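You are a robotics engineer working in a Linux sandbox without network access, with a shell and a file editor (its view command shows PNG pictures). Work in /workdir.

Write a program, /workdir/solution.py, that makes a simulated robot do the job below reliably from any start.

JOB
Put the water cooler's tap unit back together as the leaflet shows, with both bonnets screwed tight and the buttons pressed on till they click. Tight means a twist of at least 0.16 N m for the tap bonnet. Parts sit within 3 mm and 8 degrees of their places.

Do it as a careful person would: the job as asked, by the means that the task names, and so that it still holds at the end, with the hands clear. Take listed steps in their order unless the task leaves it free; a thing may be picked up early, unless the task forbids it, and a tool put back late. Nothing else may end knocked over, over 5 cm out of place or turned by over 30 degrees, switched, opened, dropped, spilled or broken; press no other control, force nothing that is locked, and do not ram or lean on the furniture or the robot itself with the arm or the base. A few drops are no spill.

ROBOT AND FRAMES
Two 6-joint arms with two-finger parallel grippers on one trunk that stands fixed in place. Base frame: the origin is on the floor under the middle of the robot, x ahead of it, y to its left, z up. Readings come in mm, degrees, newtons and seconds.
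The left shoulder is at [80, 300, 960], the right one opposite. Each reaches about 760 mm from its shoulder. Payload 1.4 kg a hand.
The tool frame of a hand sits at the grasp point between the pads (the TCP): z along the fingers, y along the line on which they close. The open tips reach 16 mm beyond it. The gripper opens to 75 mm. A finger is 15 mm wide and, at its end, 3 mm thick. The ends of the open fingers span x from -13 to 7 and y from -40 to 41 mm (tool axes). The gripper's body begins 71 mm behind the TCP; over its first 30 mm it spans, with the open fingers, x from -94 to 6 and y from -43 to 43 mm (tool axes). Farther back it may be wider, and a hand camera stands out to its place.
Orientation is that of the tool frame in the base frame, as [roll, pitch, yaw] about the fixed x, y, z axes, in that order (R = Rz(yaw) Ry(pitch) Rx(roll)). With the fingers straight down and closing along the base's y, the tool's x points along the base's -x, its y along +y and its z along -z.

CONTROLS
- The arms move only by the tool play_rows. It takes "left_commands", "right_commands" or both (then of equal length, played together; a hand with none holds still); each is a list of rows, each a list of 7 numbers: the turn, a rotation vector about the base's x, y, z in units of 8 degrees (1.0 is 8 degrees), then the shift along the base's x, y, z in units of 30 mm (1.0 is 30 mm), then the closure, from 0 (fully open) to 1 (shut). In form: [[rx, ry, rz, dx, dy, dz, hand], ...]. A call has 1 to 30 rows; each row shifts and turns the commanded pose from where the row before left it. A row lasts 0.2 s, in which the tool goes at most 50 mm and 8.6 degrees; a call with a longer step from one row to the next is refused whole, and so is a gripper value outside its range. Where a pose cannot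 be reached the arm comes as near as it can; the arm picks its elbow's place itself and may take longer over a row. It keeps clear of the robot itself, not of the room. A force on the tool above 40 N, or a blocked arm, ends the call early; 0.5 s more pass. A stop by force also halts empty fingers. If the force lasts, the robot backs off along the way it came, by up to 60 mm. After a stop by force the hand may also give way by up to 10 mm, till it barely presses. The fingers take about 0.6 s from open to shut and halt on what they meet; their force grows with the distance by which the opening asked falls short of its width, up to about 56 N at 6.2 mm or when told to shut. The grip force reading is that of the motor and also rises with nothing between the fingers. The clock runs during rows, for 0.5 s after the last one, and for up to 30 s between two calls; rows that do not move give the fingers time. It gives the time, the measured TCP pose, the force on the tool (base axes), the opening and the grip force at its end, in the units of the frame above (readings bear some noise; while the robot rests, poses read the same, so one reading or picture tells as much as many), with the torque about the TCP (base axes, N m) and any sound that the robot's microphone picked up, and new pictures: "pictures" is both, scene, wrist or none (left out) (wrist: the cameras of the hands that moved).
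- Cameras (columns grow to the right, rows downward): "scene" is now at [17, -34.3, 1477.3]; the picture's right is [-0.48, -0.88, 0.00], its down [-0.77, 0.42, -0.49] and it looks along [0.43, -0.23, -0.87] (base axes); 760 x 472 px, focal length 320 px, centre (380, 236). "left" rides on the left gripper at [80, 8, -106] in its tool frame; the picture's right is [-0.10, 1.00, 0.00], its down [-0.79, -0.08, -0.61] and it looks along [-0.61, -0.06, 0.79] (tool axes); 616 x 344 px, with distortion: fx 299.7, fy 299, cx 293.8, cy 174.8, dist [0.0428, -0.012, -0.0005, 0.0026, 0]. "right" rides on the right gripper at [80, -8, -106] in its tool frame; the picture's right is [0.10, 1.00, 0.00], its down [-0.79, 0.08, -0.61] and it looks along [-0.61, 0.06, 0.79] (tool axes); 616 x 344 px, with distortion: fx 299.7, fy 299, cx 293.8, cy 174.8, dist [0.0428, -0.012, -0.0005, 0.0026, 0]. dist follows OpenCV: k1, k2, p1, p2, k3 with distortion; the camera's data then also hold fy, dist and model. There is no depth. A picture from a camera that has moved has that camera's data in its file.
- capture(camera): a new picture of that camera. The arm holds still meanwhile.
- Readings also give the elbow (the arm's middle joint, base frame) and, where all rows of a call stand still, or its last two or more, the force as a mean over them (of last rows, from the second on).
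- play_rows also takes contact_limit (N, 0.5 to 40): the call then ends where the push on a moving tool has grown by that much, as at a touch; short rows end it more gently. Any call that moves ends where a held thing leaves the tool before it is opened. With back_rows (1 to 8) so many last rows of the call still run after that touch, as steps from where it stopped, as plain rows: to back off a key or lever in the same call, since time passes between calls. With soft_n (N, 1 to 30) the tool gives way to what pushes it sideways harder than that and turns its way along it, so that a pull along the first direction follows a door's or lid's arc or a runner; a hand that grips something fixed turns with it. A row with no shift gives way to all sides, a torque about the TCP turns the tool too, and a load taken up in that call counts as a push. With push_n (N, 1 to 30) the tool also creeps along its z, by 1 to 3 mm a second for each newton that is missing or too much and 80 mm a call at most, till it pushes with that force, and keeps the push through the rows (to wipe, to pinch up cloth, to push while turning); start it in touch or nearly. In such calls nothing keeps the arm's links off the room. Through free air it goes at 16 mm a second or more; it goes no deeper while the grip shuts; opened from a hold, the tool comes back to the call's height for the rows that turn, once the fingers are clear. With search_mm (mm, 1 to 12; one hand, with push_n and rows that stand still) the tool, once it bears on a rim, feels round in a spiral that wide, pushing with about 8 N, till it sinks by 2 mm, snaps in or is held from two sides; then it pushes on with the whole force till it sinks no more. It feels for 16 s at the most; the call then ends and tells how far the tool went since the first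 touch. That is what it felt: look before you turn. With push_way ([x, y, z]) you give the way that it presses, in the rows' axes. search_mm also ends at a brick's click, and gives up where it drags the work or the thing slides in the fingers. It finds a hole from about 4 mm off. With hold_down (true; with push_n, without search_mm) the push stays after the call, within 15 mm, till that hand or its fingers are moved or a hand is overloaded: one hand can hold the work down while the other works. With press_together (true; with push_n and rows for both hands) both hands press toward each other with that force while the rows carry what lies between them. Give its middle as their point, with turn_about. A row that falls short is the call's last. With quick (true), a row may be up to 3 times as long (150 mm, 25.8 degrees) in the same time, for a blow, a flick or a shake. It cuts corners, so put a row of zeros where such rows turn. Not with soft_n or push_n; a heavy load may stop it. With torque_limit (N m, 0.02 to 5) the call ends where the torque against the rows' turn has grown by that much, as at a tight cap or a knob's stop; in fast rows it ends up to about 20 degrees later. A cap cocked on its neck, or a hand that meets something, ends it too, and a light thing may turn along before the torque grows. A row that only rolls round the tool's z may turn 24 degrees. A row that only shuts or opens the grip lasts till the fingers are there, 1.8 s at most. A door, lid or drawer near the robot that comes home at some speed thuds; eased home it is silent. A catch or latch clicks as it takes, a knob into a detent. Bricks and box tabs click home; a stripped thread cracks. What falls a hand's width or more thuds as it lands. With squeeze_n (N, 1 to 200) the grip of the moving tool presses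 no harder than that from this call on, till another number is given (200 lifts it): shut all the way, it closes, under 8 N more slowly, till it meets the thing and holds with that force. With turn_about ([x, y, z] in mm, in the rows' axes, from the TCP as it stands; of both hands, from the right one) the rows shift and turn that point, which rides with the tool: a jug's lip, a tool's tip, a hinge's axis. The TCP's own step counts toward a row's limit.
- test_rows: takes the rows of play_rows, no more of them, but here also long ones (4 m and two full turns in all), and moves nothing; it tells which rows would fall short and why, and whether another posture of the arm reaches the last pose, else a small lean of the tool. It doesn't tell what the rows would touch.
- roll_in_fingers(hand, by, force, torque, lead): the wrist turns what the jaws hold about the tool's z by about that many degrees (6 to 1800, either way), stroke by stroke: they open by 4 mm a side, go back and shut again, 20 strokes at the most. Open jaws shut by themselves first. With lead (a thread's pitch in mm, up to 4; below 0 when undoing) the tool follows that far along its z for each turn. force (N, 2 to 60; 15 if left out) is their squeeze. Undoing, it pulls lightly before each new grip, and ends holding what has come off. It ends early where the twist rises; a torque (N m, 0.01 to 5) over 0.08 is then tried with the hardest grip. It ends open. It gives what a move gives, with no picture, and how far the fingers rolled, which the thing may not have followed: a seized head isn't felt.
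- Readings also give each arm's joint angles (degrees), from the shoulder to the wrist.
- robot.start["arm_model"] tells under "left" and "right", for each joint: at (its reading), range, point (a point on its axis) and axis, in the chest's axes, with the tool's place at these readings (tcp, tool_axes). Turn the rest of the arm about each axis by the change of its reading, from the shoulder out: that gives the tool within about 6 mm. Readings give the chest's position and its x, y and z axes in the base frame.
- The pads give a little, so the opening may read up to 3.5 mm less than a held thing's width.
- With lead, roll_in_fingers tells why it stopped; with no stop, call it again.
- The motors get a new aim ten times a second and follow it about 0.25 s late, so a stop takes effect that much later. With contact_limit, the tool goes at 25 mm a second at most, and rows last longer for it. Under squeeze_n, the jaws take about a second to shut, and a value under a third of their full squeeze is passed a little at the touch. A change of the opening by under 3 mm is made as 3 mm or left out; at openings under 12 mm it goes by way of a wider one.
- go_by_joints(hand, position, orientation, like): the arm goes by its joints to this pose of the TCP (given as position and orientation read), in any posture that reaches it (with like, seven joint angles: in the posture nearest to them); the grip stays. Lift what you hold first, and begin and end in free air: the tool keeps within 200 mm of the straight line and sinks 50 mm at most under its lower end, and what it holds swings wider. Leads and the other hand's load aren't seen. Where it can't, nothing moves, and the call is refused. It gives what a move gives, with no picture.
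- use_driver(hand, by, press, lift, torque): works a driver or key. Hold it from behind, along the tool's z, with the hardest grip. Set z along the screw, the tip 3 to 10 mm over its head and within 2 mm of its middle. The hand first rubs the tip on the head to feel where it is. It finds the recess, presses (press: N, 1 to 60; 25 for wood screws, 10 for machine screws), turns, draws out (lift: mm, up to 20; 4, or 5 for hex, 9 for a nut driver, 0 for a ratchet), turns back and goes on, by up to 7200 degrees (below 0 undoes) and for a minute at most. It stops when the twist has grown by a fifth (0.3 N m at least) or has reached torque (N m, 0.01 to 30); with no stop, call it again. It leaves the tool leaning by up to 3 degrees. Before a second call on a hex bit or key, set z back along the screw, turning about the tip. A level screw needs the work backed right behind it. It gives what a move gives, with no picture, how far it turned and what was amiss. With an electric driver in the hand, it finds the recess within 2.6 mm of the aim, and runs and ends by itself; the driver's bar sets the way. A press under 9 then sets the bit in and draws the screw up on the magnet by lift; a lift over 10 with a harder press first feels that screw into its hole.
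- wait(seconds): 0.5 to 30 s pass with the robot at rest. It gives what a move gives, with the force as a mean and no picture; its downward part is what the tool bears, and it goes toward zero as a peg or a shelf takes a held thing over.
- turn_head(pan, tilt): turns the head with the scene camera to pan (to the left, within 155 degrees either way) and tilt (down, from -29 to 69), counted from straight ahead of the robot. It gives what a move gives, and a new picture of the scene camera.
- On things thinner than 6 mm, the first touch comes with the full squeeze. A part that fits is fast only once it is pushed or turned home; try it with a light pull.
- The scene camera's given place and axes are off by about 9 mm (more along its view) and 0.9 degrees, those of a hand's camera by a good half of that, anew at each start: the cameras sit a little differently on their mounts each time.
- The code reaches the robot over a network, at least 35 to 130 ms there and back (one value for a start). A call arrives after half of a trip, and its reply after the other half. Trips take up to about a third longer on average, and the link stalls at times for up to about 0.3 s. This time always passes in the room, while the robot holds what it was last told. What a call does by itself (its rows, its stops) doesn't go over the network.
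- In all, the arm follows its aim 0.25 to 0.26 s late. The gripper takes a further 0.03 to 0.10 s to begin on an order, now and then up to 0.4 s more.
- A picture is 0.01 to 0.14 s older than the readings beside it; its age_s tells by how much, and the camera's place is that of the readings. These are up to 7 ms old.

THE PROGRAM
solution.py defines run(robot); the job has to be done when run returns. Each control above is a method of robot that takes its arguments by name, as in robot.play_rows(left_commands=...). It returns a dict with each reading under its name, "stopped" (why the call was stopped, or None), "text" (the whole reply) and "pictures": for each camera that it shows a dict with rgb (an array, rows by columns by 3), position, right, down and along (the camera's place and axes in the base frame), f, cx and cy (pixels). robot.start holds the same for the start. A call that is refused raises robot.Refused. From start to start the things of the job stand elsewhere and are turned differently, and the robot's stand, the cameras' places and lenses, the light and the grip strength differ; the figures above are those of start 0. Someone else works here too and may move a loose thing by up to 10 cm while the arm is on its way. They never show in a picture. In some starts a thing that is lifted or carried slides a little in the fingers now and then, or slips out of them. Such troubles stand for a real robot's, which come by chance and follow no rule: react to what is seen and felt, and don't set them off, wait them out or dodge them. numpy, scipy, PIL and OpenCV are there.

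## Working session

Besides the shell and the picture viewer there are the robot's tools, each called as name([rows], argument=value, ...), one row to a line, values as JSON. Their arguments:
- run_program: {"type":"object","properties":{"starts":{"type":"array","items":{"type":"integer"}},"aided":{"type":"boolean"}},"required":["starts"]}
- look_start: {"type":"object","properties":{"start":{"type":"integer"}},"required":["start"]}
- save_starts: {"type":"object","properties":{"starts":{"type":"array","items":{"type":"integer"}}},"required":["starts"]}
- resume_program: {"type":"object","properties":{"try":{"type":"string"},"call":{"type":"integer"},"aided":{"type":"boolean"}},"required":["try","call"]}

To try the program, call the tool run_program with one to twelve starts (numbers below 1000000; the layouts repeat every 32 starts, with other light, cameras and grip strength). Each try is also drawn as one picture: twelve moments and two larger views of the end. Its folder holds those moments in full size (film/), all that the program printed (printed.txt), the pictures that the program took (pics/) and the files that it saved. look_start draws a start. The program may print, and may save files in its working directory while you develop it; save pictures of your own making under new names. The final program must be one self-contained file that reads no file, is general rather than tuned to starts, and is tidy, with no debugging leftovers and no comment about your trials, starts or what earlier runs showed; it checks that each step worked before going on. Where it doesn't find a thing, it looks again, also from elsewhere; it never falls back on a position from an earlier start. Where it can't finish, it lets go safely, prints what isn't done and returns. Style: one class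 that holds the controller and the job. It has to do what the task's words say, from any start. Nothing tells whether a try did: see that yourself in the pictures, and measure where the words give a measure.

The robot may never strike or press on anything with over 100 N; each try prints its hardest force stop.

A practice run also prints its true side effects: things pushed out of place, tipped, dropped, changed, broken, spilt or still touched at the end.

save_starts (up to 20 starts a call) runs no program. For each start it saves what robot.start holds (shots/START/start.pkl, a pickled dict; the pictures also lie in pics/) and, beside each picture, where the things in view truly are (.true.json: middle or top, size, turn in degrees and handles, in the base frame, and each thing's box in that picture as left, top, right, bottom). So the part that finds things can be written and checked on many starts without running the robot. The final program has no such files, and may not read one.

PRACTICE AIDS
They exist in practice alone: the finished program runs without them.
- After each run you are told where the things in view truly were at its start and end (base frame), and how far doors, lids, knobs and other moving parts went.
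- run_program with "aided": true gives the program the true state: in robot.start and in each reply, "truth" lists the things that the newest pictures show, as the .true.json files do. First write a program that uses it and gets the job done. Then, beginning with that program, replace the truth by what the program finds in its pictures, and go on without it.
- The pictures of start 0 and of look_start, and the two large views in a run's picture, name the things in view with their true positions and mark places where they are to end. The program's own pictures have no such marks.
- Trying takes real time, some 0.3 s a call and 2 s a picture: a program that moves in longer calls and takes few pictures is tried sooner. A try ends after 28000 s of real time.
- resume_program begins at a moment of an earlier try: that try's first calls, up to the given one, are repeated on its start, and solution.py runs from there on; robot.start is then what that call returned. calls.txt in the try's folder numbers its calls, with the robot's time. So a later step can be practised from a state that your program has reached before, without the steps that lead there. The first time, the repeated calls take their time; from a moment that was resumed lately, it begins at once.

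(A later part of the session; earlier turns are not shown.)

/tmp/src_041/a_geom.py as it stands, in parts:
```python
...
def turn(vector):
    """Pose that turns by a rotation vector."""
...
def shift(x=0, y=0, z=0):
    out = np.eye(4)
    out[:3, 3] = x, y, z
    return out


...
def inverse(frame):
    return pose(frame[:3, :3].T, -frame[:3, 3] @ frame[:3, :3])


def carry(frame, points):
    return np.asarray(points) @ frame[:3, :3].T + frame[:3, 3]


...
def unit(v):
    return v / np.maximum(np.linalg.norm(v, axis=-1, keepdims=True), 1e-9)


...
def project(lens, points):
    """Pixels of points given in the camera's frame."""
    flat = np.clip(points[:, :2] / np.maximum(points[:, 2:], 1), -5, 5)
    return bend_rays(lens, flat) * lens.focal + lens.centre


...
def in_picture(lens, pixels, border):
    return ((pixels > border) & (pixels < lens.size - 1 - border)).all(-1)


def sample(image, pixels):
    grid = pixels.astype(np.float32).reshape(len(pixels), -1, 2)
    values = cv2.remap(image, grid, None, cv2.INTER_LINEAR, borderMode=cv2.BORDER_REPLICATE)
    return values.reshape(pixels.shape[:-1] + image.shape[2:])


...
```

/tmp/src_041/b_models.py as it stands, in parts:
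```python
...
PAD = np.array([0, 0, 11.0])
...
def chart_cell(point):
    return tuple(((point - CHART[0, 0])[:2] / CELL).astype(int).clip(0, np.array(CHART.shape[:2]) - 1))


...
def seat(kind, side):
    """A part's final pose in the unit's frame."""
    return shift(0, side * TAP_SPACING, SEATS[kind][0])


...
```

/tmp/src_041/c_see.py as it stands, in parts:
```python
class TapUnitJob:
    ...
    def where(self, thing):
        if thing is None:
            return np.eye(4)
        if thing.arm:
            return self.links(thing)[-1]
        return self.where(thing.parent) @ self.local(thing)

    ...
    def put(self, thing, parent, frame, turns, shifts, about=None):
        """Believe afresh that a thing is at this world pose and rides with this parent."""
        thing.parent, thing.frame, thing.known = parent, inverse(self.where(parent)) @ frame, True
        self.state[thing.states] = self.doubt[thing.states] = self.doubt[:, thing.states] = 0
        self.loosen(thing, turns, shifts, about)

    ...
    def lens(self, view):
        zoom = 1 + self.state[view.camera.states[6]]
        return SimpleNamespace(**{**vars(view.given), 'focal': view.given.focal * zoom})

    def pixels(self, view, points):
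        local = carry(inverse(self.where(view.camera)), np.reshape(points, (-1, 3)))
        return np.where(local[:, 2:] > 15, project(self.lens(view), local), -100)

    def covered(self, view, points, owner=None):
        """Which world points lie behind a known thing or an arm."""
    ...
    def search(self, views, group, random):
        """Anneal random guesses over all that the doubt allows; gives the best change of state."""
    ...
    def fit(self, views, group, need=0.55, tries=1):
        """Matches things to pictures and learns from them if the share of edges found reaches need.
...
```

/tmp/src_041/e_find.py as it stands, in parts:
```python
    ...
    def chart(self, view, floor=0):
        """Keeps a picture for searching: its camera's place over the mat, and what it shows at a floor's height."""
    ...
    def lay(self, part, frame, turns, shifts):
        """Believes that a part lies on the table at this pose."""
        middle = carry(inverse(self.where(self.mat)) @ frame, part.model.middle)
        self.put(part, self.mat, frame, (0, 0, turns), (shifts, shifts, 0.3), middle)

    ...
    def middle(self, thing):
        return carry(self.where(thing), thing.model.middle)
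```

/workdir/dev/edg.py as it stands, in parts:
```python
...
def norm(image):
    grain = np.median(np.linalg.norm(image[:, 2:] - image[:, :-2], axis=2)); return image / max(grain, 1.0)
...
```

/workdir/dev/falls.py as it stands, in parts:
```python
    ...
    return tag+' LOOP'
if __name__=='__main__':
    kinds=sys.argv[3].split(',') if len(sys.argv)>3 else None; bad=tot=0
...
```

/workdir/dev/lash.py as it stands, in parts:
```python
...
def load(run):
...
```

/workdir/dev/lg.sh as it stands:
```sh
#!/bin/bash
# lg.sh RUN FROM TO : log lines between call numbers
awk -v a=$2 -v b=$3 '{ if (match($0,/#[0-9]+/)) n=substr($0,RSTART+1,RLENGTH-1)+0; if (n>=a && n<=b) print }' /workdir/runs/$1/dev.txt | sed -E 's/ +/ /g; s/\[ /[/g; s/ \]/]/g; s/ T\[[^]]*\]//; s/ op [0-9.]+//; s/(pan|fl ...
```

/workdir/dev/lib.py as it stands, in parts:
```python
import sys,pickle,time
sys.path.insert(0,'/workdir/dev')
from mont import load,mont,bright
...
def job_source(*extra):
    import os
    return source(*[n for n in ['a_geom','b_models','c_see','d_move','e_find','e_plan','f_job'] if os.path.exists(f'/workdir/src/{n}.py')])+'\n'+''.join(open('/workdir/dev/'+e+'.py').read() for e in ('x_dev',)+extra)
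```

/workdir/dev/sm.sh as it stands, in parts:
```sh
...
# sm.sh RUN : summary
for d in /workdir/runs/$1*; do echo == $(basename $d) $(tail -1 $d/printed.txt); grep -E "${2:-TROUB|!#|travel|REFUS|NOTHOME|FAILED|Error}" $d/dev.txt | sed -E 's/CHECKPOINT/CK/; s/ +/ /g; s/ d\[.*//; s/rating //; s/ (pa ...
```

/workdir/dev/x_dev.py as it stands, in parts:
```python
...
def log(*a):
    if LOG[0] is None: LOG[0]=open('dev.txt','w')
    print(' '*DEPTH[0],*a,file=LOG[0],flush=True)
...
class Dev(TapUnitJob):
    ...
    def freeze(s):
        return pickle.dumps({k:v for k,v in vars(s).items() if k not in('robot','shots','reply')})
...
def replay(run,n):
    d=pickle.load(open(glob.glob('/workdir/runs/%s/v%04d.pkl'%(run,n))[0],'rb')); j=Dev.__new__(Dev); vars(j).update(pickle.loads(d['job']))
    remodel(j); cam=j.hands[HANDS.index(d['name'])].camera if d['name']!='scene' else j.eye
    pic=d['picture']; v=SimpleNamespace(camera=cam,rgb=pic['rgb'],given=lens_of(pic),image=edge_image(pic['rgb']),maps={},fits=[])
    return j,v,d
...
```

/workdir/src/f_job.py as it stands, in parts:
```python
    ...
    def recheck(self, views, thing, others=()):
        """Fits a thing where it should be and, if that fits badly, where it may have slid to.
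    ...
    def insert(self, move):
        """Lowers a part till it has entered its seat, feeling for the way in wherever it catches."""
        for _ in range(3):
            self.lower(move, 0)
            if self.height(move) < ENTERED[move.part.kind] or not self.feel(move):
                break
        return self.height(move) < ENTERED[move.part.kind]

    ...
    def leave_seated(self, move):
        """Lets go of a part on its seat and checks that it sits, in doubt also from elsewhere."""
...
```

View /tmp/a.png

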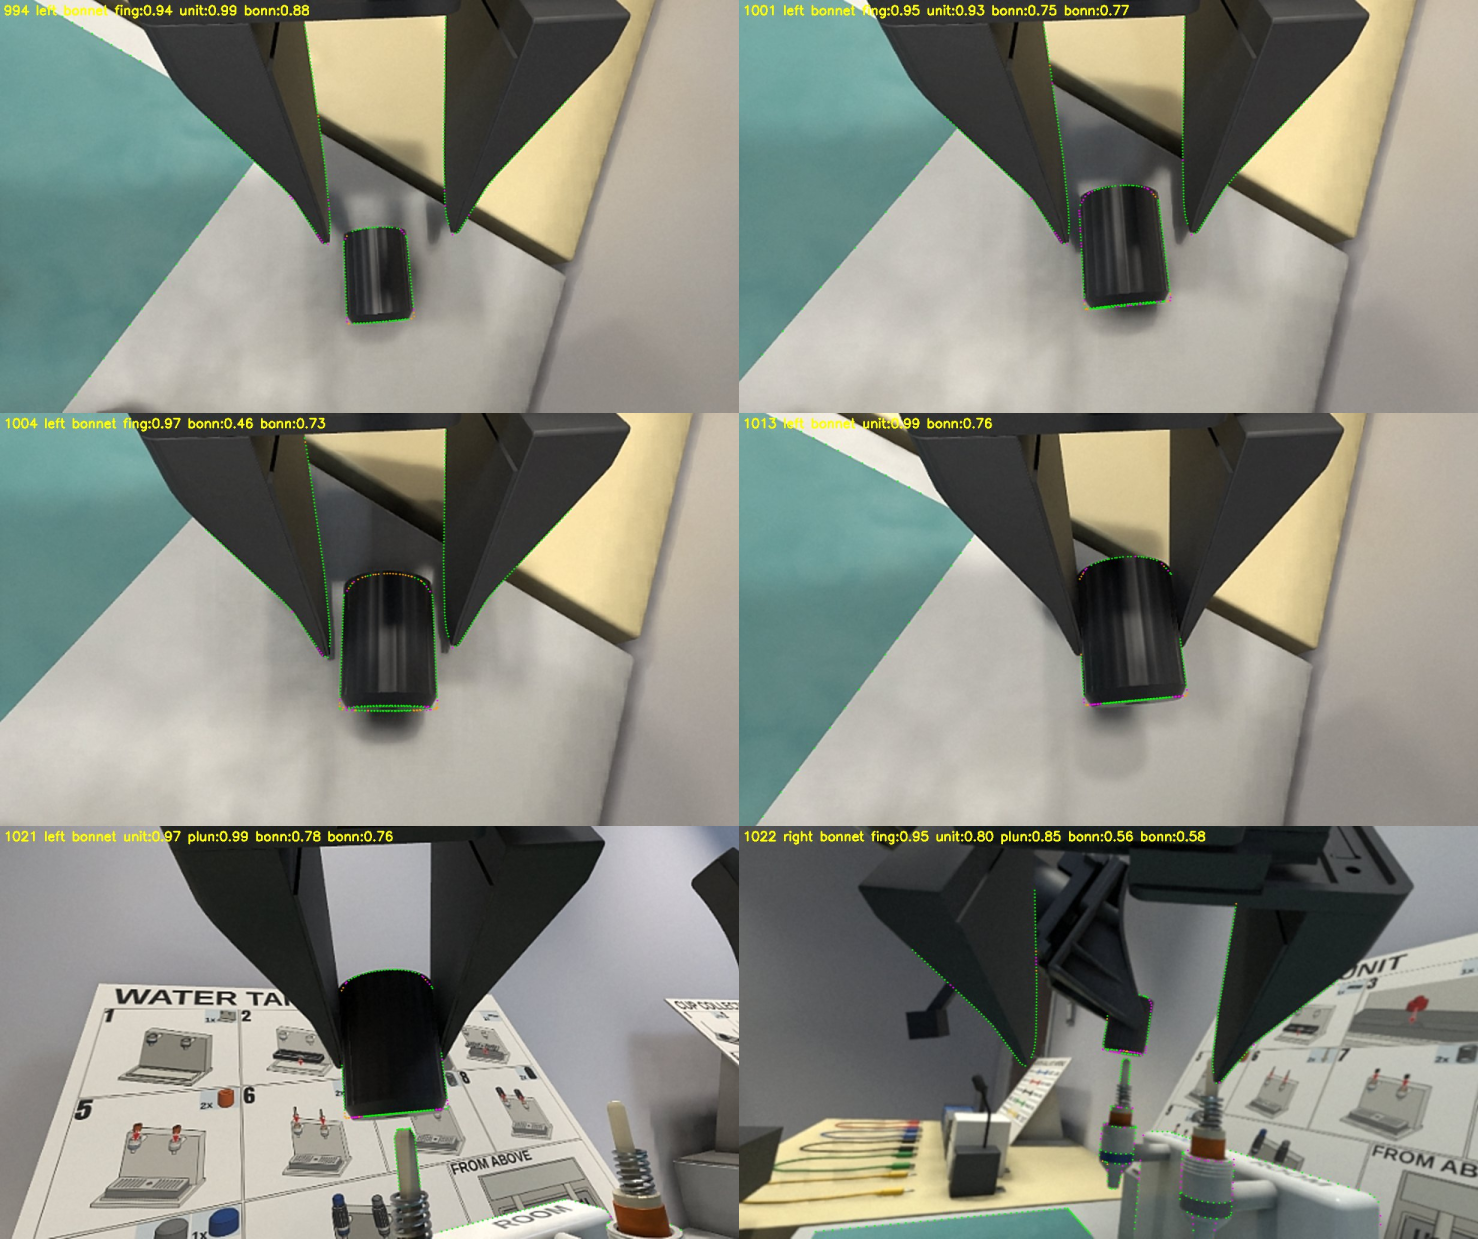

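```bash
cd /workdir && export OMP_NUM_THREADS=1 OPENBLAS_NUM_THREADS=1; cat > dev/flip.py <<'E'
import sys,re; sys.path.insert(0,'/workdir/dev')
from lib import *
exec(job_source())
np.set_printoptions(precision=2)
def flipped(j,p): return j.where(p)@shift(z=46)@turn(Y*np.pi)
for run in sorted(glob.glob('/workdir/runs/04[0-4]*')):
    run=os.path.basename(run); T=open(f'/workdir/runs/{run}/dev.txt').read().split('\n'); out=[]
    for i,l in enumerate(T):
        if re.search(r'> take',l) and 'PLAN bonnet' in T[i-1]:
            row=[]
            for m in T[i+1:i+14]:
                if '> ' in m or 'TROUB' in m: break
                g=re.match(r'\s*#(\d+)',m)
                if not g: continue
                j,v,d=replay(run,int(g[1])); p=[q for q in j.parts if q.kind=='bonnet']
                h=v.camera.parent; p=min(p,key=lambda q:np.linalg.norm(j.middle(q)-j.where(h)[:3,3])+1e3*(not q.known))
                j.recheck([v],j.unit,[j.mat]); st,db,fr=j.state.copy(),j.doubt.copy(),p.frame; sup=[]
                for F in (j.where(p),flipped(j,p)):
                    j.state,j.doubt=st.copy(),db.copy()
                    if p.parent.arm: j.put(p,p.parent,F,(1,3,1),(1.5,.3,1.5),PAD)
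                    else: j.lay(p,F,3,1.5)
                    sup.append(j.fit([v],[p],np.inf,2))
                row.append('%2.0f/%2.0f'%(100*sup[0],100*sup[1]))
            out.append(' '.join(row))
    if out: print(run[:3]+run[9:],' | '.join(out[:4]),flush=True)
E
timeout 550 python3 dev/flip.py
```

```text
04019 100/88 99/73 81/75 94/75 | 94/84 97/66 85/68 85/78
04021 72/62 65/49 65/50 74/63 | 73/50 72/42 64/42 67/17 | 77/64 68/58 62/51 80/54
04022 88/67 83/67 69/54 70/63 | 97/85 86/63 82/55 67/70
042100 76/55 86/57 81/46 89/58 | 85/63 87/53 85/60 88/51
04249 76/65 89/58 47/32 | 78/63 60/44 81/37 89/43 | 100/80 87/59 97/55 87/82 | 100/84 90/70 84/67 91/72
04250 77/60 91/50 91/47 89/63 | 83/52 85/51 83/47 76/35 | 75/60 78/58 80/46 78/64
04255 94/73 77/71 87/62 83/84 | 100/90 100/86 92/78 94/72 | 70/60 78/54 71/47 71/55
04256 100/88 89/84 89/63 83/83 | 96/81 78/71 82/69 78/73
04427 88/99 77/92 74/90 75/91 | 88/100 73/88 72/90 76/97 | 92/66 88/50 89/29 | 91/54 89/51 88/29 87/46
04430 87/70 75/61 76/63 78/63 | 75/61 77/60 80/50 76/63
04451 100/84 83/72 86/63 86/69 | 98/88 85/72 82/60 76/76 | 99/86 87/73 89/68 77/76
04454 91/71 77/64 81/62 84/56 | 93/81 99/84 81/66 94/85
04461 73/57 84/48 81/39 91/63 | 82/66 72/66 77/57 77/61 | 100/88 82/73 71/71 80/60 | 100/68 83/73 89/63 92/79
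```

```bash
cd /workdir && grep -E "DROP|TROUB|INSTALLED|FAILED|> (drag|lay)|PLAN|stopped in.*force|heard|NOTHOME|confirm True" runs/044_start51/dev.txt | sed -E 's/ +/ /g; s/rating //; s/ to \[.*//; s/ (pan|plunger)@unit.*//; s/\[.0\.[0-9]+., .*.\] //' | cut -c1-130 | sed -n 8,75p
```

```text
 INSTALLED pan 0
 PLAN float 0 left grasp 6 lean 48 17.4
 INSTALLED float 0
 PLAN grille 0 right grasp 30 lean -20 13.3
 NOTHOME grille behind [-0.3 -1.1] above [5.5 4.7]
 NOTHOME grille behind [2.7 1.4] above [5.1 2.7]
 NOTHOME grille behind [-0.7 -0.8] above [4.6 4.1]
 NOTHOME grille behind [-1.4 -2.1] above [4.6 4.3]
 TROUBLE #393 the grille did not go home
 > lay_down #395
 PLAN grille 0 right grasp 30 lean -20 5.8
 INSTALLED grille 0
 PLAN seal 1 right grasp 5 lean 42 22.5
 DROP ('seal', 1) 11 of 30 [ -6.9 227.2 222. ]
 !#488 heard: thud
 TROUBLE #491 the seal slipped out
 PLAN seal 1 right grasp 5 lean 42 22.3
 INSTALLED seal 1
 TROUBLE #772 the seal is not to be seen
 TROUBLE #843 the seal is not to be seen
 TROUBLE #949 the seal is not to be seen
 TROUBLE #1025 the seal is not to be seen
 TROUBLE #1053 the left hand did not get out of the way
 TROUBLE #1137 the seal is not to be seen
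 TROUBLE #1218 the seal is not to be seen
 TROUBLE #1318 the seal is not to be seen
 TROUBLE #1402 the seal is not to be seen
 TROUBLE #1486 the seal is not to be seen
 TROUBLE #1593 the seal is not to be seen
 TROUBLE #1667 the seal is not to be seen
 TROUBLE #1747 the seal is not to be seen
 TROUBLE #1847 the seal is not to be seen
 FAILED seal -1
 PLAN plunger 1 right grasp 5 lean 42 24.3
 INSTALLED plunger 1
 PLAN plunger None right grasp 18 lean -105 16.8
 TROUBLE #1931 the plunger slipped out
 !#1934 heard: thud, thud
 TROUBLE #2050 the plunger is not to be seen
 TROUBLE #2173 the plunger is not to be seen
 confirm True t0
 PLAN drag plunger right [-34.8 -20.1 0. ] 9.9 [ 0.4 0.6 -0.7] [ 6.3 -22.3 15.9] 12s
 > drag #2217
 TROUBLE #2222 the plunger has moved
 TROUBLE #2348 the plunger is not to be seen
 TROUBLE #2472 the plunger is not to be seen
 TROUBLE #2588 the plunger is not to be seen
 TROUBLE #2712 the plunger is not to be seen
 TROUBLE #2833 the plunger is not to be seen
 TROUBLE #2940 the left hand did not get out of the way
 confirm True t0
 PLAN drag plunger left [ 0. 75.4 0. ] 12.9 [ 0.5 -0.5 -0.7] [ 6.3 22.3 15.9] 14s
 > drag #2964
 TROUBLE #2968 the plunger has moved
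 TROUBLE #3074 the plunger is not to be seen
 confirm True t0
 TROUBLE #3190 found no way to grasp the plunger and seat it
 TROUBLE #3318 the plunger is not to be seen
 FAILED plunger -1
 PLAN spring 1 right grasp 5 lean 42 20.5
 INSTALLED spring 1
 PLAN spring -1 left grasp 5 lean 42 24.3
 DROP ('spring', -1) 13 of 20 [-11.2 -95.8 192.5]
 !#3395 heard: thud
 TROUBLE #3398 the spring slipped out
 confirm True t0
 PLAN spring -1 left grasp 12 lean -50 15.6
 TROUBLE #3424 the spring has moved
```

```bash
cd /workdir && export OMP_NUM_THREADS=1; python3 - <<'E'
import pickle,numpy as np
L=pickle.load(open('runs/044_start51/log.pkl','rb'))
last={}
for n,k,A,r in L:
    if 480<n<1300 or 1900<n<2400:
        for t in r.get('truth',[]) or []:
            if t['name'] in('tap seal','tap plunger') and (n<1300)==(t['name']=='tap seal'):
                key=(t['name'],tuple(np.round(np.array(t['centre'])/15)))
                if key not in last: print(n,k,A.get('camera'),t['name'],t['centre'],t.get('tilt'))
                last[key]=last.get(key,0)+1
print(last)
E
dev/lg.sh 044_start51 1905 1936 160 | grep -v "^ settle"; dev/lg.sh 044_start51 1935 2230 160 | grep -E "locate|confirm" | head -20
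```

```text
481 play_rows None tap seal [281.0, 261.0, 751.0] 0
481 play_rows None tap seal [415.0, -362.0, 751.0] 0
484 play_rows None tap seal [281.0, 259.0, 767.0] 0
485 play_rows None tap seal [276.0, 248.0, 793.0] 0
487 play_rows None tap seal [378.0, 206.0, 973.0] 16
488 play_rows None tap seal [482.0, 402.0, 752.0] 88
489 wait None tap seal [475.0, 421.0, 749.0] 90
614 play_rows None tap seal [418.0, -362.0, 773.0] 3
615 play_rows None tap seal [413.0, -353.0, 803.0] 3
617 play_rows None tap seal [335.0, -98.0, 970.0] 1
618 play_rows None tap seal [363.0, 18.0, 962.0] 1
619 play_rows None tap seal [390.0, 29.0, 943.0] 1
621 play_rows None tap seal [394.0, 31.0, 932.0] 0
651 play_rows None tap seal [393.0, 32.0, 922.0] 2
1901 play_rows None tap plunger [393.0, 32.0, 958.0] 1
1901 play_rows None tap plunger [410.0, -201.0, 747.0] 98
1906 play_rows None tap plunger [393.0, 32.0, 952.0] 1
1930 play_rows None tap plunger [411.0, -201.0, 767.0] 98
1931 play_rows None tap plunger [410.0, -201.0, 797.0] 99
1932 play_rows None tap plunger [292.0, -482.0, 1017.0] 120
1934 play_rows None tap plunger [581.0, -339.0, 747.0] 98
1935 play_rows None tap plunger [582.0, -262.0, 747.0] 98
{('tap seal', (np.float64(19.0), np.float64(17.0), np.float64(50.0))): 3, ('tap seal', (np.float64(28.0), np.float64(-24.0), np.float64(50.0))): 133, ('tap seal', (np.float64(19.0), np.float64(17.0), np.float64(51.0))): 1, ('tap seal', (np.float64(18.0), np.float64(17.0), np.float64(53.0))): 2, ('tap seal', (np.float64(25.0), np.float64(14.0), np.float64(65.0))): 1, ('tap seal', (np.float64(32.0), np.float64(27.0), np.float64(50.0))): 1, ('tap seal', (np.float64(32.0), np.float64(28.0), np.float64(50.0))): 811, ('tap seal', (np.float64(28.0), np.float64(-24.0), np.float64(52.0))): 1, ('tap seal',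 (np.float64(28.0), np.float64(-24.0), np.float64(54.0))): 2, ('tap seal', (np.float64(22.0), np.float64(-7.0), np.float64(65.0))): 1, ('tap seal', (np.float64(24.0), np.float64(1.0), np.float64(64.0))): 1, ('tap seal', (np.float64(26.0), np.float64(2.0), np.float64(63.0))): 2, ('tap seal', (np.float64(26.0), np.float64(2.0), np.float64(62.0))): 30, ('tap seal', (np.float64(26.0), np.float64(2.0), np.float64(61.0))): 649, ('tap plunger', (np.float64(26.0), np.float64(2.0), np.float64(64.0))): 5, ('tap plunger', (np.float64(27.0), np.float64(-13.0), np.float64(50.0))): 29, ('tap plunger', (np.float64(26.0), np.float64(2.0), np.float64(63.0))): 494, ('tap plunger', (np.float64(27.0), np.float64(-13.0), np.float64(51.0))): 1, ('tap plunger', (np.float64(27.0), np.float64(-13.0), np.float64(53.0))): 1, ('tap plunger', (np.float64(19.0), np.float64(-32.0), np.float64(68.0))): 2, ('tap plunger', (np.float64(39.0), np.float64(-23.0), np.float64(50.0))): 1, ('tap plunger', (np.float64(39.0), np.float64(-17.0), np.float64(50.0))): 217}
 nudge #1906 [-0.4 -1.2 3.4 0.3 0.5 0.8] h 8.8 F[-0.6 -0.4 0.8]
 nudge #1907 [-0.1 -1.5 3.3 -0. -0.2 0.] h 4.3 F[0.1 0.6 0.7]
 nudge #1908 [0.3 -2. 3.4 0.2 -0.1 -0.6] h 0.4 F[-0.5 -0.5 0.3]
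 press 6 h -1.0 F[-0.2 1.2 3.6] 
 #1912 L un83 pl90 R un92 pl86 @right [0.8 52.8 177.2] ax[1.8 0.3] y46.7 d[1.2 -0.1 -0.3] t1
 HOME plunger behind [1.1 0.9] above [0.2 0.2] 
 > leave_seated #1912
 #1916 L un82 pl96 R un86 pl87 @unit [0.8 52.2 177.] ax[0.4 0.3] y-0.0 d[1.5 0.3 0.5] t0
 INSTALLED plunger 1
 CHECKPOINT plunger-1 call 1916 t 5102.0 cpu 744
 PLAN plunger None right grasp 18 lean -105 rating 16.8 to [-140. 66.2 10.6] [-0. -1. -0.1] 3s
 > take #1919
 #1922 R un99 pl94 @mat [24.6 -205.7 10.5] ax[-15.5 54.6] y-73.5 d[0.6 1. -0.2] t98
 #1924 R un96 pl95 @mat [24.5 -205.3 10.5] ax[-15.6 54.6] y-73.5 d[0.6 1.4 -0.2] t98
 #1926 R un99 pl98 @mat [24.6 -204.9 10.4] ax[-15.6 54.5] y-73.5 d[0.7 1.8 -0.3] t98
 TROUBLE #1931 the plunger slipped out
 > hunt #1931
 !#1934 heard: thud, thud
 locate 4 plunger [(1.0, [195.0, 361.0, 766.0]), (0.8, [470.0, 398.0, 766.0])]
 confirm False ['0.59', '0.59', '0.56', '0.55', '0.49', '0.44'] @mat [-199. 380.6 0.] ax[0. 0.] y0.1 d[-198.3 329.4 -176.5] t0
 confirm False ['0.51', '0.42', '0.36', '0.36', '0.33', '0.33'] @mat [102.4 417.1 10.6] ax[-56.7 -0.1] y0.1 d[77. 365.7 -196.1] t0
 locate 9 plunger [(1.2, [177.0, 371.0, 766.0]), (1.0, [209.0, 386.0, 747.0])]
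 confirm False ['0.61', '0.58', '0.47', '0.47', '0.45', '0.42'] @mat [-239.9 377.2 10.6] ax[49.1 28.4] y-149.9 d[-216.5 339.2 -196.1] t0
 confirm False ['0.46', '0.46', '0.44', '0.44', '0.35', '0.32'] @mat [-210.9 405.7 10.6] ax[56.7 0.1] y-179.9 d[-184. 354.5 -196.1] t0
 locate 14 plunger [(0.8, [166.0, 386.0, 766.0]), (0.8, [168.0, -313.0, 747.0])]
 confirm False ['0.58', '0.58', '0.48', '0.46', '0.44', '0.41'] @mat [-201.9 405.4 10.6] ax[-56.7 -0.] y0.0 d[-227.5 354.2 -196.1] t0
 locate 18 plunger [(0.6, [167.0, -312.0, 747.0]), (0.6, [423.0, 395.0, 766.0])]
 confirm False ['0.54', '0.51', '0.42', '0.41', '0.36', '0.35'] @mat [-232.3 -314.8 10.6] ax[0.8 56.7] y-90.9 d[-415. -50.1 -0.1] t98
 confirm False ['0.39', '0.39', '0.39', '0.38', '0.37', '0.36'] @mat [47.1 392. 10.6] ax[-27.6 49.6] y-60.9 d[29.8 363.3 -196.1] t0
 locate 23 plunger [(0.6, [423.0, 395.0, 766.0]), (0.6, [198.0, 366.0, 766.0])]
 confirm False ['0.41', '0.41', '0.39', '0.36', '0.34', '0.34'] @mat [29.1 388.8 10.6] ax[-0.1 56.7] y-89.9 d[29.8 363.3 -196.1] t0
 confirm False ['0.59', '0.57', '0.49', '0.45', '0.45', '0.43'] @mat [-169.6 385.5 10.6] ax[-56.7 -0.1] y0.1 d[-195.1 334.3 -196.1] t0
 locate 28 plunger [(0.6, [484.0, 232.0, 766.0]), (0.6, [178.0, 402.0, 766.0])]
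 confirm False ['0.49', '0.48', '0.46', '0.42', '0.38', '0.38'] @mat [90.7 224.8 10.6] ax[-0.1 56.7] y-89.9 d[91.2 199.9 -196.1] t0
 confirm False ['0.54', '0.54', '0.53', '0.40', '0.39', '0.33'] @mat [-215.6 394.3 10.6] ax[-0.1 56.7] y-89.9 d[-214.9 369.8 -196.1] t0
 locate 33 plunger [(0.5, [429.0, 365.0, 766.0]), (0.5, [166.0, 385.0, 766.0])]
 confirm False ['0.49', '0.45', '0.45', '0.36', '0.36', '0.33'] @mat [8.6 383.6 10.6] ax[56.7 0.1] y-179.9 d[35.5 332.6 -196.1] t0
 confirm False ['0.50', '0.50', '0.47', '0.46', '0.37', '0.33'] @mat [-250.8 390.8 10.6] ax[49.1 28.5] y-149.9 d[-227.4 353.3 -196.1] t0
 locate 37 plunger [(0.5, [216.0, 370.0, 766.0])]
 confirm False ['0.39', '0.37', '0.31', '0.31', '0.27', '0.24'] @mat [-153.6 391.3 10.6] ax[-56.7 -0.1] y0.1 d[-176.8 338.3 -196.1] t0
 locate 2 plunger [(0.8, [360.0, -67.0, 787.0]), (0.7, [397.0, -12.0, 787.0])]
 confirm False ['0.58', '0.55', '0.49', '0.46', '0.45', '0.37'] @mat [-35.3 -22.4 50.6] ax[2.7 -56.7] y92.7 d[-33.7 -100.5 -156.1] t0
 confirm False ['0.59', '0.45', '0.42', '0.37', '0.37', '0.37'] @mat [29.4 7.4 50.6] ax[-56.7 -0.1] y0.1 d[3.8 -44.6 -156.1] t0
 locate 2 plunger [(0.9, [383.0, 70.0, 787.0]), (0.8, [360.0, -67.0, 787.0])]
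 confirm False ['0.72', '0.71', '0.68', '0.47', '0.45', '0.43'] @mat [15. 92.6 50.3] ax[-56. -4.1] y0.7 d[-10.1 39.5 -157.8] t0
 confirm False ['0.62', '0.57', '0.51', '0.50', '0.48', '0.45'] @mat [-33.7 -73.7 50.6] ax[-0.1 56.7] y-89.9 d[-33.3 -99.4 -156.1] t0
 locate 4 plunger [(0.8, [434.0, 401.0, 766.0]), (0.7, [168.0, -7.0, 747.0])]
 confirm False ['0.40', '0.40', '0.38', '0.38', '0.38', '0.34'] @mat [66.4 420.4 10.6] ax[-56.7 -0.1] y0.1 d[41.3 369.1 -196.1] t0
 confirm False ['0.76', '0.75', '0.70', '0.68', '0.38', '0.20'] @mat [-243.2 42.6 10.6] ax[-2.6 -56.7] y90.1 d[-243.8 -34.4 -196.1] t0
 locate 9 plunger [(0.7, [196.0, -398.0, 766.0]), (0.7, [433.0, 364.0, 766.0])]
 confirm False ['0.47', '0.47', '0.42', '0.40', '0.34', '0.34'] @mat [-170.8 -379.4 10.6] ax[-56.7 -0.1] y0.1 d[-196.9 -430.4 -196.1] t0
 confirm False ['0.59', '0.58', '0.56', '0.36', '0.34', '0.32'] @mat [64.9 383.1 10.6] ax[-56.7 -0.1] y0.1 d[39.7 331.9 -196.1] t0
 locate 14 plunger [(0.8, [166.0, -316.0, 747.0]), (0.7, [166.0, -245.0, 766.0])]
 confirm False ['0.75', '0.68', '0.25', '0.25', '0.25', '0.23'] @mat [-242.5 -256.5 10.6] ax[-3.3 56.6] y-89.9 d[-243.8 -281.3 -196.1] t0
 locate 18 plunger [(0.6, [195.0, 363.0, 766.0]), (0.6, [662.0, 387.0, 747.0])]
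 confirm False ['0.50', '0.50', '0.47', '0.47', '0.40', '0.35'] @mat [-225.4 382. 10.6] ax[56.7 0.1] y-179.9 d[-198.3 331.1 -196.1] t0
 confirm False ['0.49', '0.49', '0.43', '0.40', '0.36', '0.36'] @mat [268.5 379.9 10.6] ax[-0.1 56.7] y-89.9 d[269.4 354.6 -196.1] t0
 locate 23 plunger [(0.9, [175.0, 371.0, 766.0]), (0.6, [348.0, -401.0, 766.0])]
 confirm False ['0.48', '0.48', '0.42', '0.42', '0.33', '0.33'] @mat [-205.7 367.5 10.6] ax[-28.4 49.1] y-59.9 d[-217.9 339.3 -196.1] t0
 confirm False ['0.47', '0.47', '0.41', '0.40', '0.39', '0.39'] @mat [-67.8 -368.6 10.6] ax[49.2 -28.3] y150.1 d[-45. -432.8 -196.1] t0
```

View /workdir/runs/044_start51/film.png

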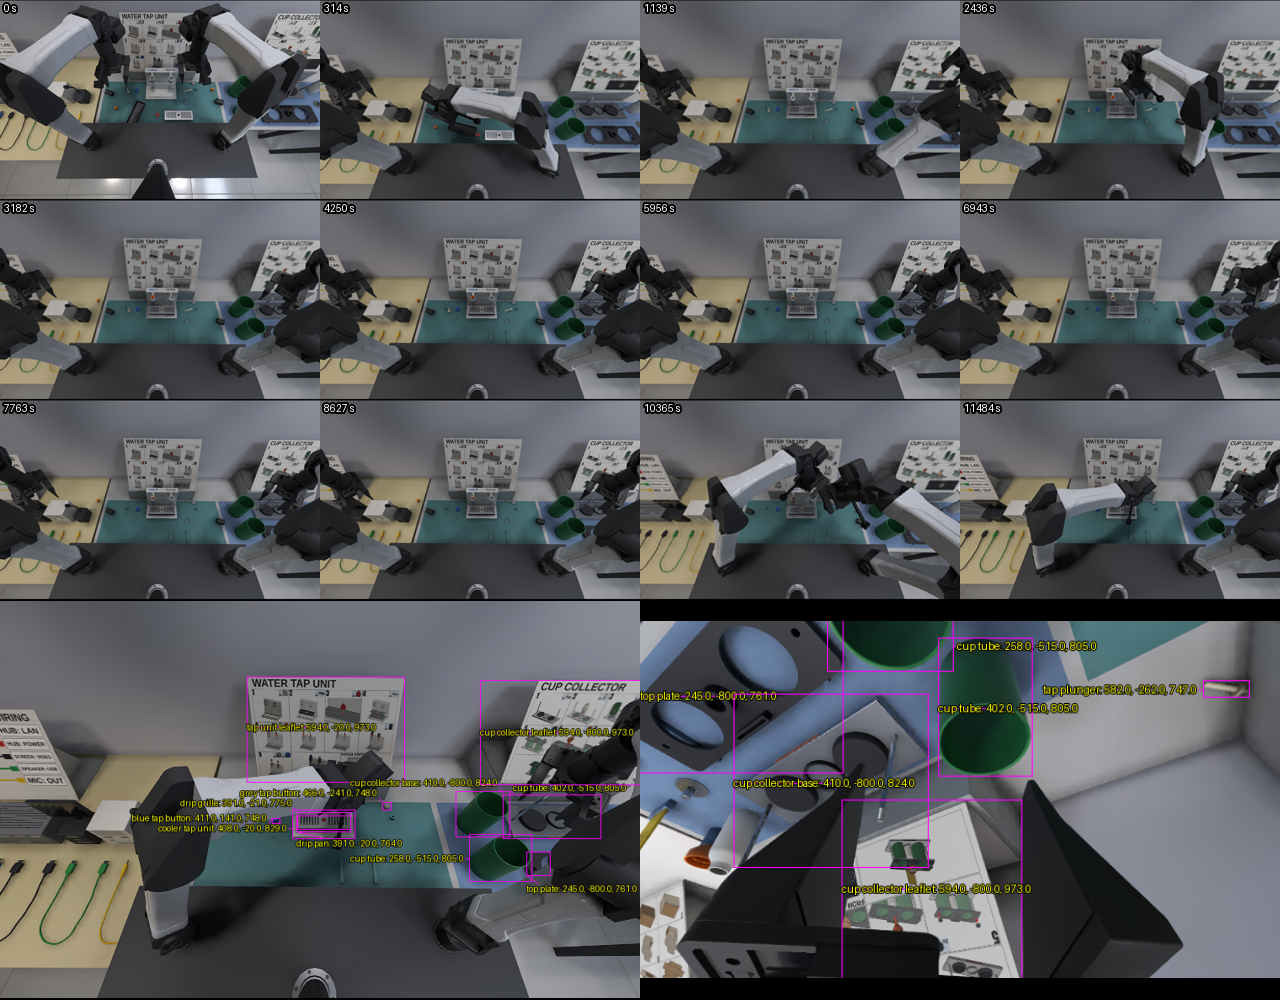

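```bash
cd /workdir && python3 - <<'E'
import pickle,numpy as np,glob
L=pickle.load(open('runs/044_start51/log.pkl','rb'))
for n,k,A,r in L:
    if 1926<n<1935 and k=='play_rows':
        c=A.get('right_commands') or A.get('left_commands'); print(n,list(A)[:2],len(c),c[-1][-1],A.get('squeeze_n'),r['right_opening'],r['right_finger_force'],r['right_position'],r['stopped'])
# all slip events
import re
for f in sorted(glob.glob('runs/0[34]*/dev.txt')):
    T=open(f).read()
    for m in re.finditer(r'TROUBLE #(\d+) the ([a-z ]+) slipped',T):
        if 'DROP' in T[max(0,m.start()-200):m.start()]: continue
        try: L=pickle.load(open(f.replace('dev.txt','log.pkl'),'rb'))
        except: continue
        n=int(m[1]); R=[x for x in L if n-1<=x[0]<=n+2 and x[1]=='play_rows']; 
        e=[x for x in R if x[0]==n]
        if not e: continue
        h='left' if 'left_commands' in e[0][2] else 'right'
        print(f[5:17],m[2],n,[(x[3][h+'_opening'],x[3][h+'_finger_force']) for x in R],(e[0][3]['stopped'] or '')[:30], 'left the tool' in e[0][3]['text'])
E
```

```text
1927 ['right_commands'] 2 0.6386666666666667 None 26.8 0.1 [414.1, -211.3, 759.9] None
1928 ['right_commands', 'squeeze_n'] 2 1.0 25 15.7 20.9 [415.0, -211.2, 759.3] None
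1929 ['right_commands'] 2 1.0 None 15.7 20.8 [415.0, -211.1, 759.3] None
1930 ['right_commands'] 4 1.0 None 15.7 20.6 [415.1, -211.4, 780.6] None
1931 ['right_commands'] 6 1.0 None 16.4 0.1 [415.3, -213.6, 810.9] None
1932 ['right_commands'] 26 1.0 None 15.7 20.6 [295.9, -497.9, 1037.9] None
1934 ['right_commands'] 2 0.0 None 74.6 0.0 [294.7, -498.5, 1040.0] None
031_start64/ plunger 426 [(0.0, 43.5), (0.0, 43.2), (0.0, 43.1)]  False
031_start68/ grille 661 [(57.1, 51.8), (0.0, 35.3), (0.0, 35.6)] stopped in row 16 (right hand) True
032_start68/ grille 186 [(0.0, 40.3), (0.0, 40.3), (0.0, 40.7), (0.0, 40.3)]  False
033_start71/ pan 56 [(0.0, 39.1), (0.0, 39.5), (0.0, 39.1)] stopped in row 3 (left hand):  True
033_start71/ grille 219 [(0.0, 34.3), (0.0, 34.3), (0.0, 34.8), (0.0, 34.3)]  False
033_start71/ grille 250 [(0.0, 39.5), (0.0, 39.2), (0.0, 39.8), (0.0, 39.2)]  False
033_start89/ grille 706 [(57.2, 52.1), (2.0, 0.0), (0.0, 40.1), (65.9, 0.0)] stopped in row 4 (right hand): True
033_start89/ grille 1004 [(0.0, 35.0), (0.0, 35.7), (0.0, 35.6), (0.0, 34.9)]  False
034_start105 grille 205 [(0.0, 39.9), (0.0, 39.8), (0.0, 40.1), (0.0, 40.7)]  False
034_start105 blue button 1354 [(0.0, 39.8), (0.0, 39.8), (0.0, 40.5)]  False
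034_start97/ plunger 1693 [(0.0, 46.1), (0.0, 45.6), (0.0, 46.5)] stopped in row 4 (right hand): True
034_start97/ grey button 3149 [(0.0, 42.6), (0.0, 42.3), (0.0, 42.8), (0.0, 42.1)]  False
034_start97/ grey button 3205 [(24.3, 59.5), (0.0, 46.1), (0.0, 46.2), (0.0, 46.2)] stopped in row 20 (right hand) True
038_start16/ blue button 1105 [(0.0, 39.8), (0.0, 39.2), (0.0, 39.7)]  False
038_start19/ pan 152 [(0.0, 38.5), (0.0, 38.6), (0.0, 38.8), (0.0, 38.8)]  False
040_start19/ grille 294 [(57.3, 53.9), (0.0, 36.5), (0.0, 36.3), (0.0, 36.2)] stopped in row 6 (right hand): True
040_start19/ grille 329 [(0.0, 41.2), (0.0, 42.1), (0.0, 41.8)] stopped in row 9 (right hand): True
040_start19/ seal 428 [(15.7, 15.9), (16.5, 0.1), (15.7, 16.5), (15.7, 16.2)]  False
042_start55/ grey button 1249 [(0.0, 38.6), (0.0, 39.1), (0.0, 38.5)] stopped in row 17 (left hand): True
044_start30/ spring 708 [(0.0, 5.8), (74.5, 0.0), (74.5, 0.0)] stopped in row 12 (left hand): True
044_start51/ pan 77 [(2.2, 53.9), (0.0, 36.0), (0.0, 36.2), (0.0, 36.2)] stopped in row 19 (right hand) True
044_start51/ plunger 1931 [(15.7, 20.6), (16.4, 0.1), (15.7, 20.6)]  False
044_start54/ pan 54 [(2.3, 53.4), (0.0, 34.9), (0.0, 36.9), (0.0, 36.7)]  False
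044_start54/ blue button 1286 [(0.0, 40.7), (0.0, 40.7)] stopped in row 15 (right hand) True
```

```bash
cd /workdir && export OMP_NUM_THREADS=1 OPENBLAS_NUM_THREADS=1; cat > dev/hunts.py <<'E'
import sys,re; sys.path.insert(0,'/workdir/dev')
from lib import *
exec(job_source())
def views_of(run,a,b,floor=0):
    V=[]
    for f in sorted(glob.glob(f'/workdir/runs/{run}/v*.pkl')):
        n=int(f[-8:-4])
        if a<=n<=b:
            j,v,d=replay(run,n); j.recheck([v],j.unit,[j.mat]); v.n=n
            try: V.append(j.chart(v,floor))
            except AttributeError: pass
    return j,V
if __name__=='__main__':
    run,a,b=sys.argv[1],int(sys.argv[2]),int(sys.argv[3]); spot=np.array(eval(sys.argv[4]),float)
    j,V=views_of(run,a,b); c=carry(inverse(j.where(j.mat)),spot); cell=chart_cell(c); print(c)
    tiles=[]
    for v in V:
        u=project(v.lens,carry(v.back,[c]))[0]
        if v.weight[cell]>0 or (20<u[0]<596 and 20<u[1]<324):
            print(v.n,v.camera.name,'%.2f'%v.weight[cell],u.round())
            im=cv2.getRectSubPix(v.rgb,(90,90),tuple(map(float,u))); im=cv2.resize(im,(270,270),interpolation=cv2.INTER_CUBIC); cv2.putText(im,str(v.n),(3,16),0,.5,(255,255,0),1); tiles.append(im)
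    tiles=tiles[:10]; tiles+=[tiles[0]*0]*(-len(tiles)%5)
    cv2.imwrite('/tmp/a.png',np.vstack([np.hstack(tiles[i:i+5]) for i in range(0,len(tiles),5)])[...,::-1])
    pickle.dump((j.freeze(),V),open('/tmp/views.pkl','wb'))
E
rm -f /tmp/a.png; python3 dev/hunts.py 044_start51 1932 2033 "(582,-262,747)"
```

```text
[ 189.  -243.2    7. ]
1933 scene 0.00 [461. 211.]
1936 right 0.23 [292. 248.]
1938 right 0.00 [252. 256.]
1948 right 0.00 [411. 293.]
1950 right 0.54 [411. 131.]
1952 right 0.00 [371. 155.]
1995 left 0.00 [386. 308.]
```

View /tmp/a.png

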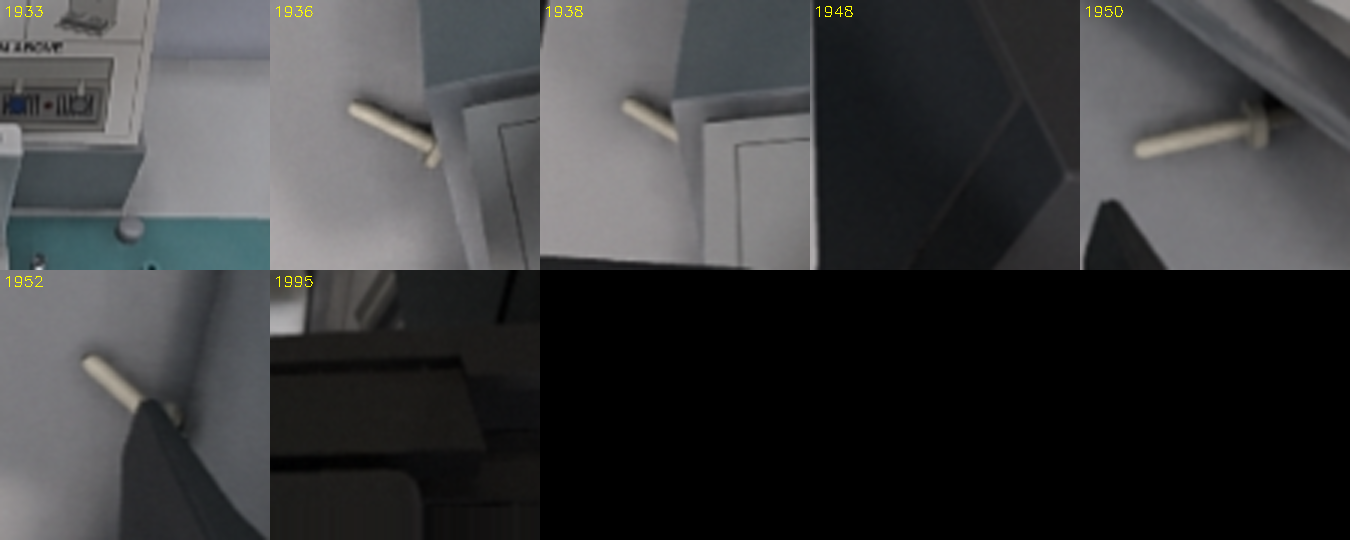

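```bash
cd /workdir && export OMP_NUM_THREADS=1 OPENBLAS_NUM_THREADS=1; grep -n "def sample" -A12 src/a_geom.py; grep -n "def edge_image" -A12 src/a_geom.py; cat > dev/stripes.py <<'E'
import sys,re; sys.path.insert(0,'/workdir/dev')
from lib import *
exec(job_source())
np.set_printoptions(precision=2)
def stripes(j,v,F):
    spots=carry(F,np.linspace(0,1,25)[:,None]*[0,0,12]+[0,0,4])
    if j.covered(v,spots+6.5*unit(j.where(v.camera)[:3,3]-spots)).any() or not in_picture(j.lens(v),j.pixels(v,spots),4).all(): return np.nan
    g=sample(np.log(v.rgb.astype(np.float32).mean(2)+10),j.pixels(v,spots)[None])[0]
    return np.std(g-np.polyval(np.polyfit(np.arange(25),g,2),np.arange(25)))
for run in sorted(glob.glob('/workdir/runs/04[0-4]*'))+sorted(glob.glob('/workdir/runs/03[4-8]*'))[:8]:
    run=os.path.basename(run); T=open(f'/workdir/runs/{run}/dev.txt').read(); out={}
    for kind in('plunger','spring'):
        for m in re.finditer(r'> leave_seated[^\n]*\n\s*#(\d+)[^\n]*\n\s*INSTALLED %s (-?1)'%kind,T):
            for n in (int(m[1])-1,int(m[1])):
                j,v,d=replay(run,n); j.recheck([v],j.unit,[j.mat]); F=j.where(j.unit)@seat('spring',int(m[2]))
                out.setdefault(kind,[]).append(stripes(j,v,F))
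    if out: print(run[:3]+run[9:],{k:np.array(x) for k,x in out.items()}.values(),flush=True)
E
timeout 550 python3 dev/stripes.py | sed 's/dict_values//; s/array//g'
```

```text
278:def sample(image, pixels):
279-    grid = pixels.astype(np.float32).reshape(len(pixels), -1, 2)
280-    values = cv2.remap(image, grid, None, cv2.INTER_LINEAR, borderMode=cv2.BORDER_REPLICATE)
281-    return values.reshape(pixels.shape[:-1] + image.shape[2:])
282-
283-
284-def outline(model, lens, placed, spacing):
285-    """Points along the edges that a model shows to a camera, with the edges' directions."""
286-    eye = inverse(placed)[:3, 3]
287-    front = model.faces[..., :3] @ eye + model.faces[..., 3] > 0
288-    rim = front[:, 0] != front[:, 1]
289-    edges = np.flatnonzero(rim | (model.sharp & front.all(1)))
290-    start, end = model.corners[model.ends[edges].T]
318:def edge_image(rgb):
319-    """Picture in which changes of hue count for more than shadows, scaled by its grain."""
320-    image = cv2.GaussianBlur(rgb.astype(np.float32), (0, 0), 0.6)
321-    red, green, blue = cv2.split(image)
322-    image = cv2.merge([(red + green + blue) / 3, 0.8 * (red - green), 0.6 * (blue - (red + green) / 2)])
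323-    grain = np.median(np.linalg.norm(image[:, 2:] - image[:, :-2], axis=2))
324-    return image / max(grain, 1.0)
325-
326-
327-def find_edges(image, pixels, normals, reach):
328-    """Offset along each normal to the likeliest edge within reach, and that edge's strength."""
329-    steps = np.arange(-np.ceil(reach) - 1.5, np.ceil(reach) + 1.6, 0.5)
330-    tangents = normals[:, ::-1] * [1, -1]
04019 ([([0.01, 0.01, 0.01, 0.02]), ([nan, nan, nan, nan])])
04021 ([([0.02, 0.01, 0.02, 0.03]), ([nan, nan, nan, nan])])
04022 ([([0.01, 0.01, 0.01, 0.01]), ([nan, nan, nan, nan])])
042100 ([([0.01, 0.02, 0.01, 0.01]), ([nan, nan, nan, nan])])
04249 ([([0.02, 0.01, 0.01, 0.01]), ([nan, nan, nan, nan])])
04250 ([([0.01, 0.01, 0.01, 0.  ]), ([nan, nan, nan, nan])])
04255 ([([0.02, 0.02, 0.01, 0.01]), ([nan, nan, nan, nan])])
04256 ([([0.02, 0.01, 0.01, 0.01]), ([nan, nan, nan, nan])])
04427 ([([0.02, 0.01, 0.01, 0.01]), ([nan, nan, nan, nan])])
04430 ([([0.01, 0.01, 0.01, 0.01]), ([nan, nan])])
04451 ([([0.01, 0.  ]), ([nan, nan])])
04454 ([([0.01, 0.02, 0.02, 0.01]), ([nan, nan, nan, nan])])
04461 ([([0.02, 0.02, 0.02, 0.01]), ([nan, nan, nan, nan])])
034102 ([([0.01, 0.01, 0.01, 0.01]), ([nan, nan, nan, nan])])
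034105 ([([0.01, 0.01, 0.01, 0.01]), ([nan, nan, nan, nan])])
034107 ([([0.01, 0.01, 0.02, 0.01]), ([nan, nan, nan, nan])])
03497 ([([0.02, 0.01]), ([nan, nan])])
03499 ([([0.01, 0.01, 0.02, 0.  ]), ([nan, nan, nan, nan])])Traceback (most recent call last):
  File "/workdir/dev/stripes.py", line 11, in <module>
    run=os.path.basename(run); T=open(f'/workdir/runs/{run}/dev.txt').read(); out={}
                                 ~~~~^^^^^^^^^^^^^^^^^^^^^^^^^^^^^^^^
FileNotFoundError: [Errno 2] No such file or directory: '/workdir/runs/035_start99/dev.txt'
```

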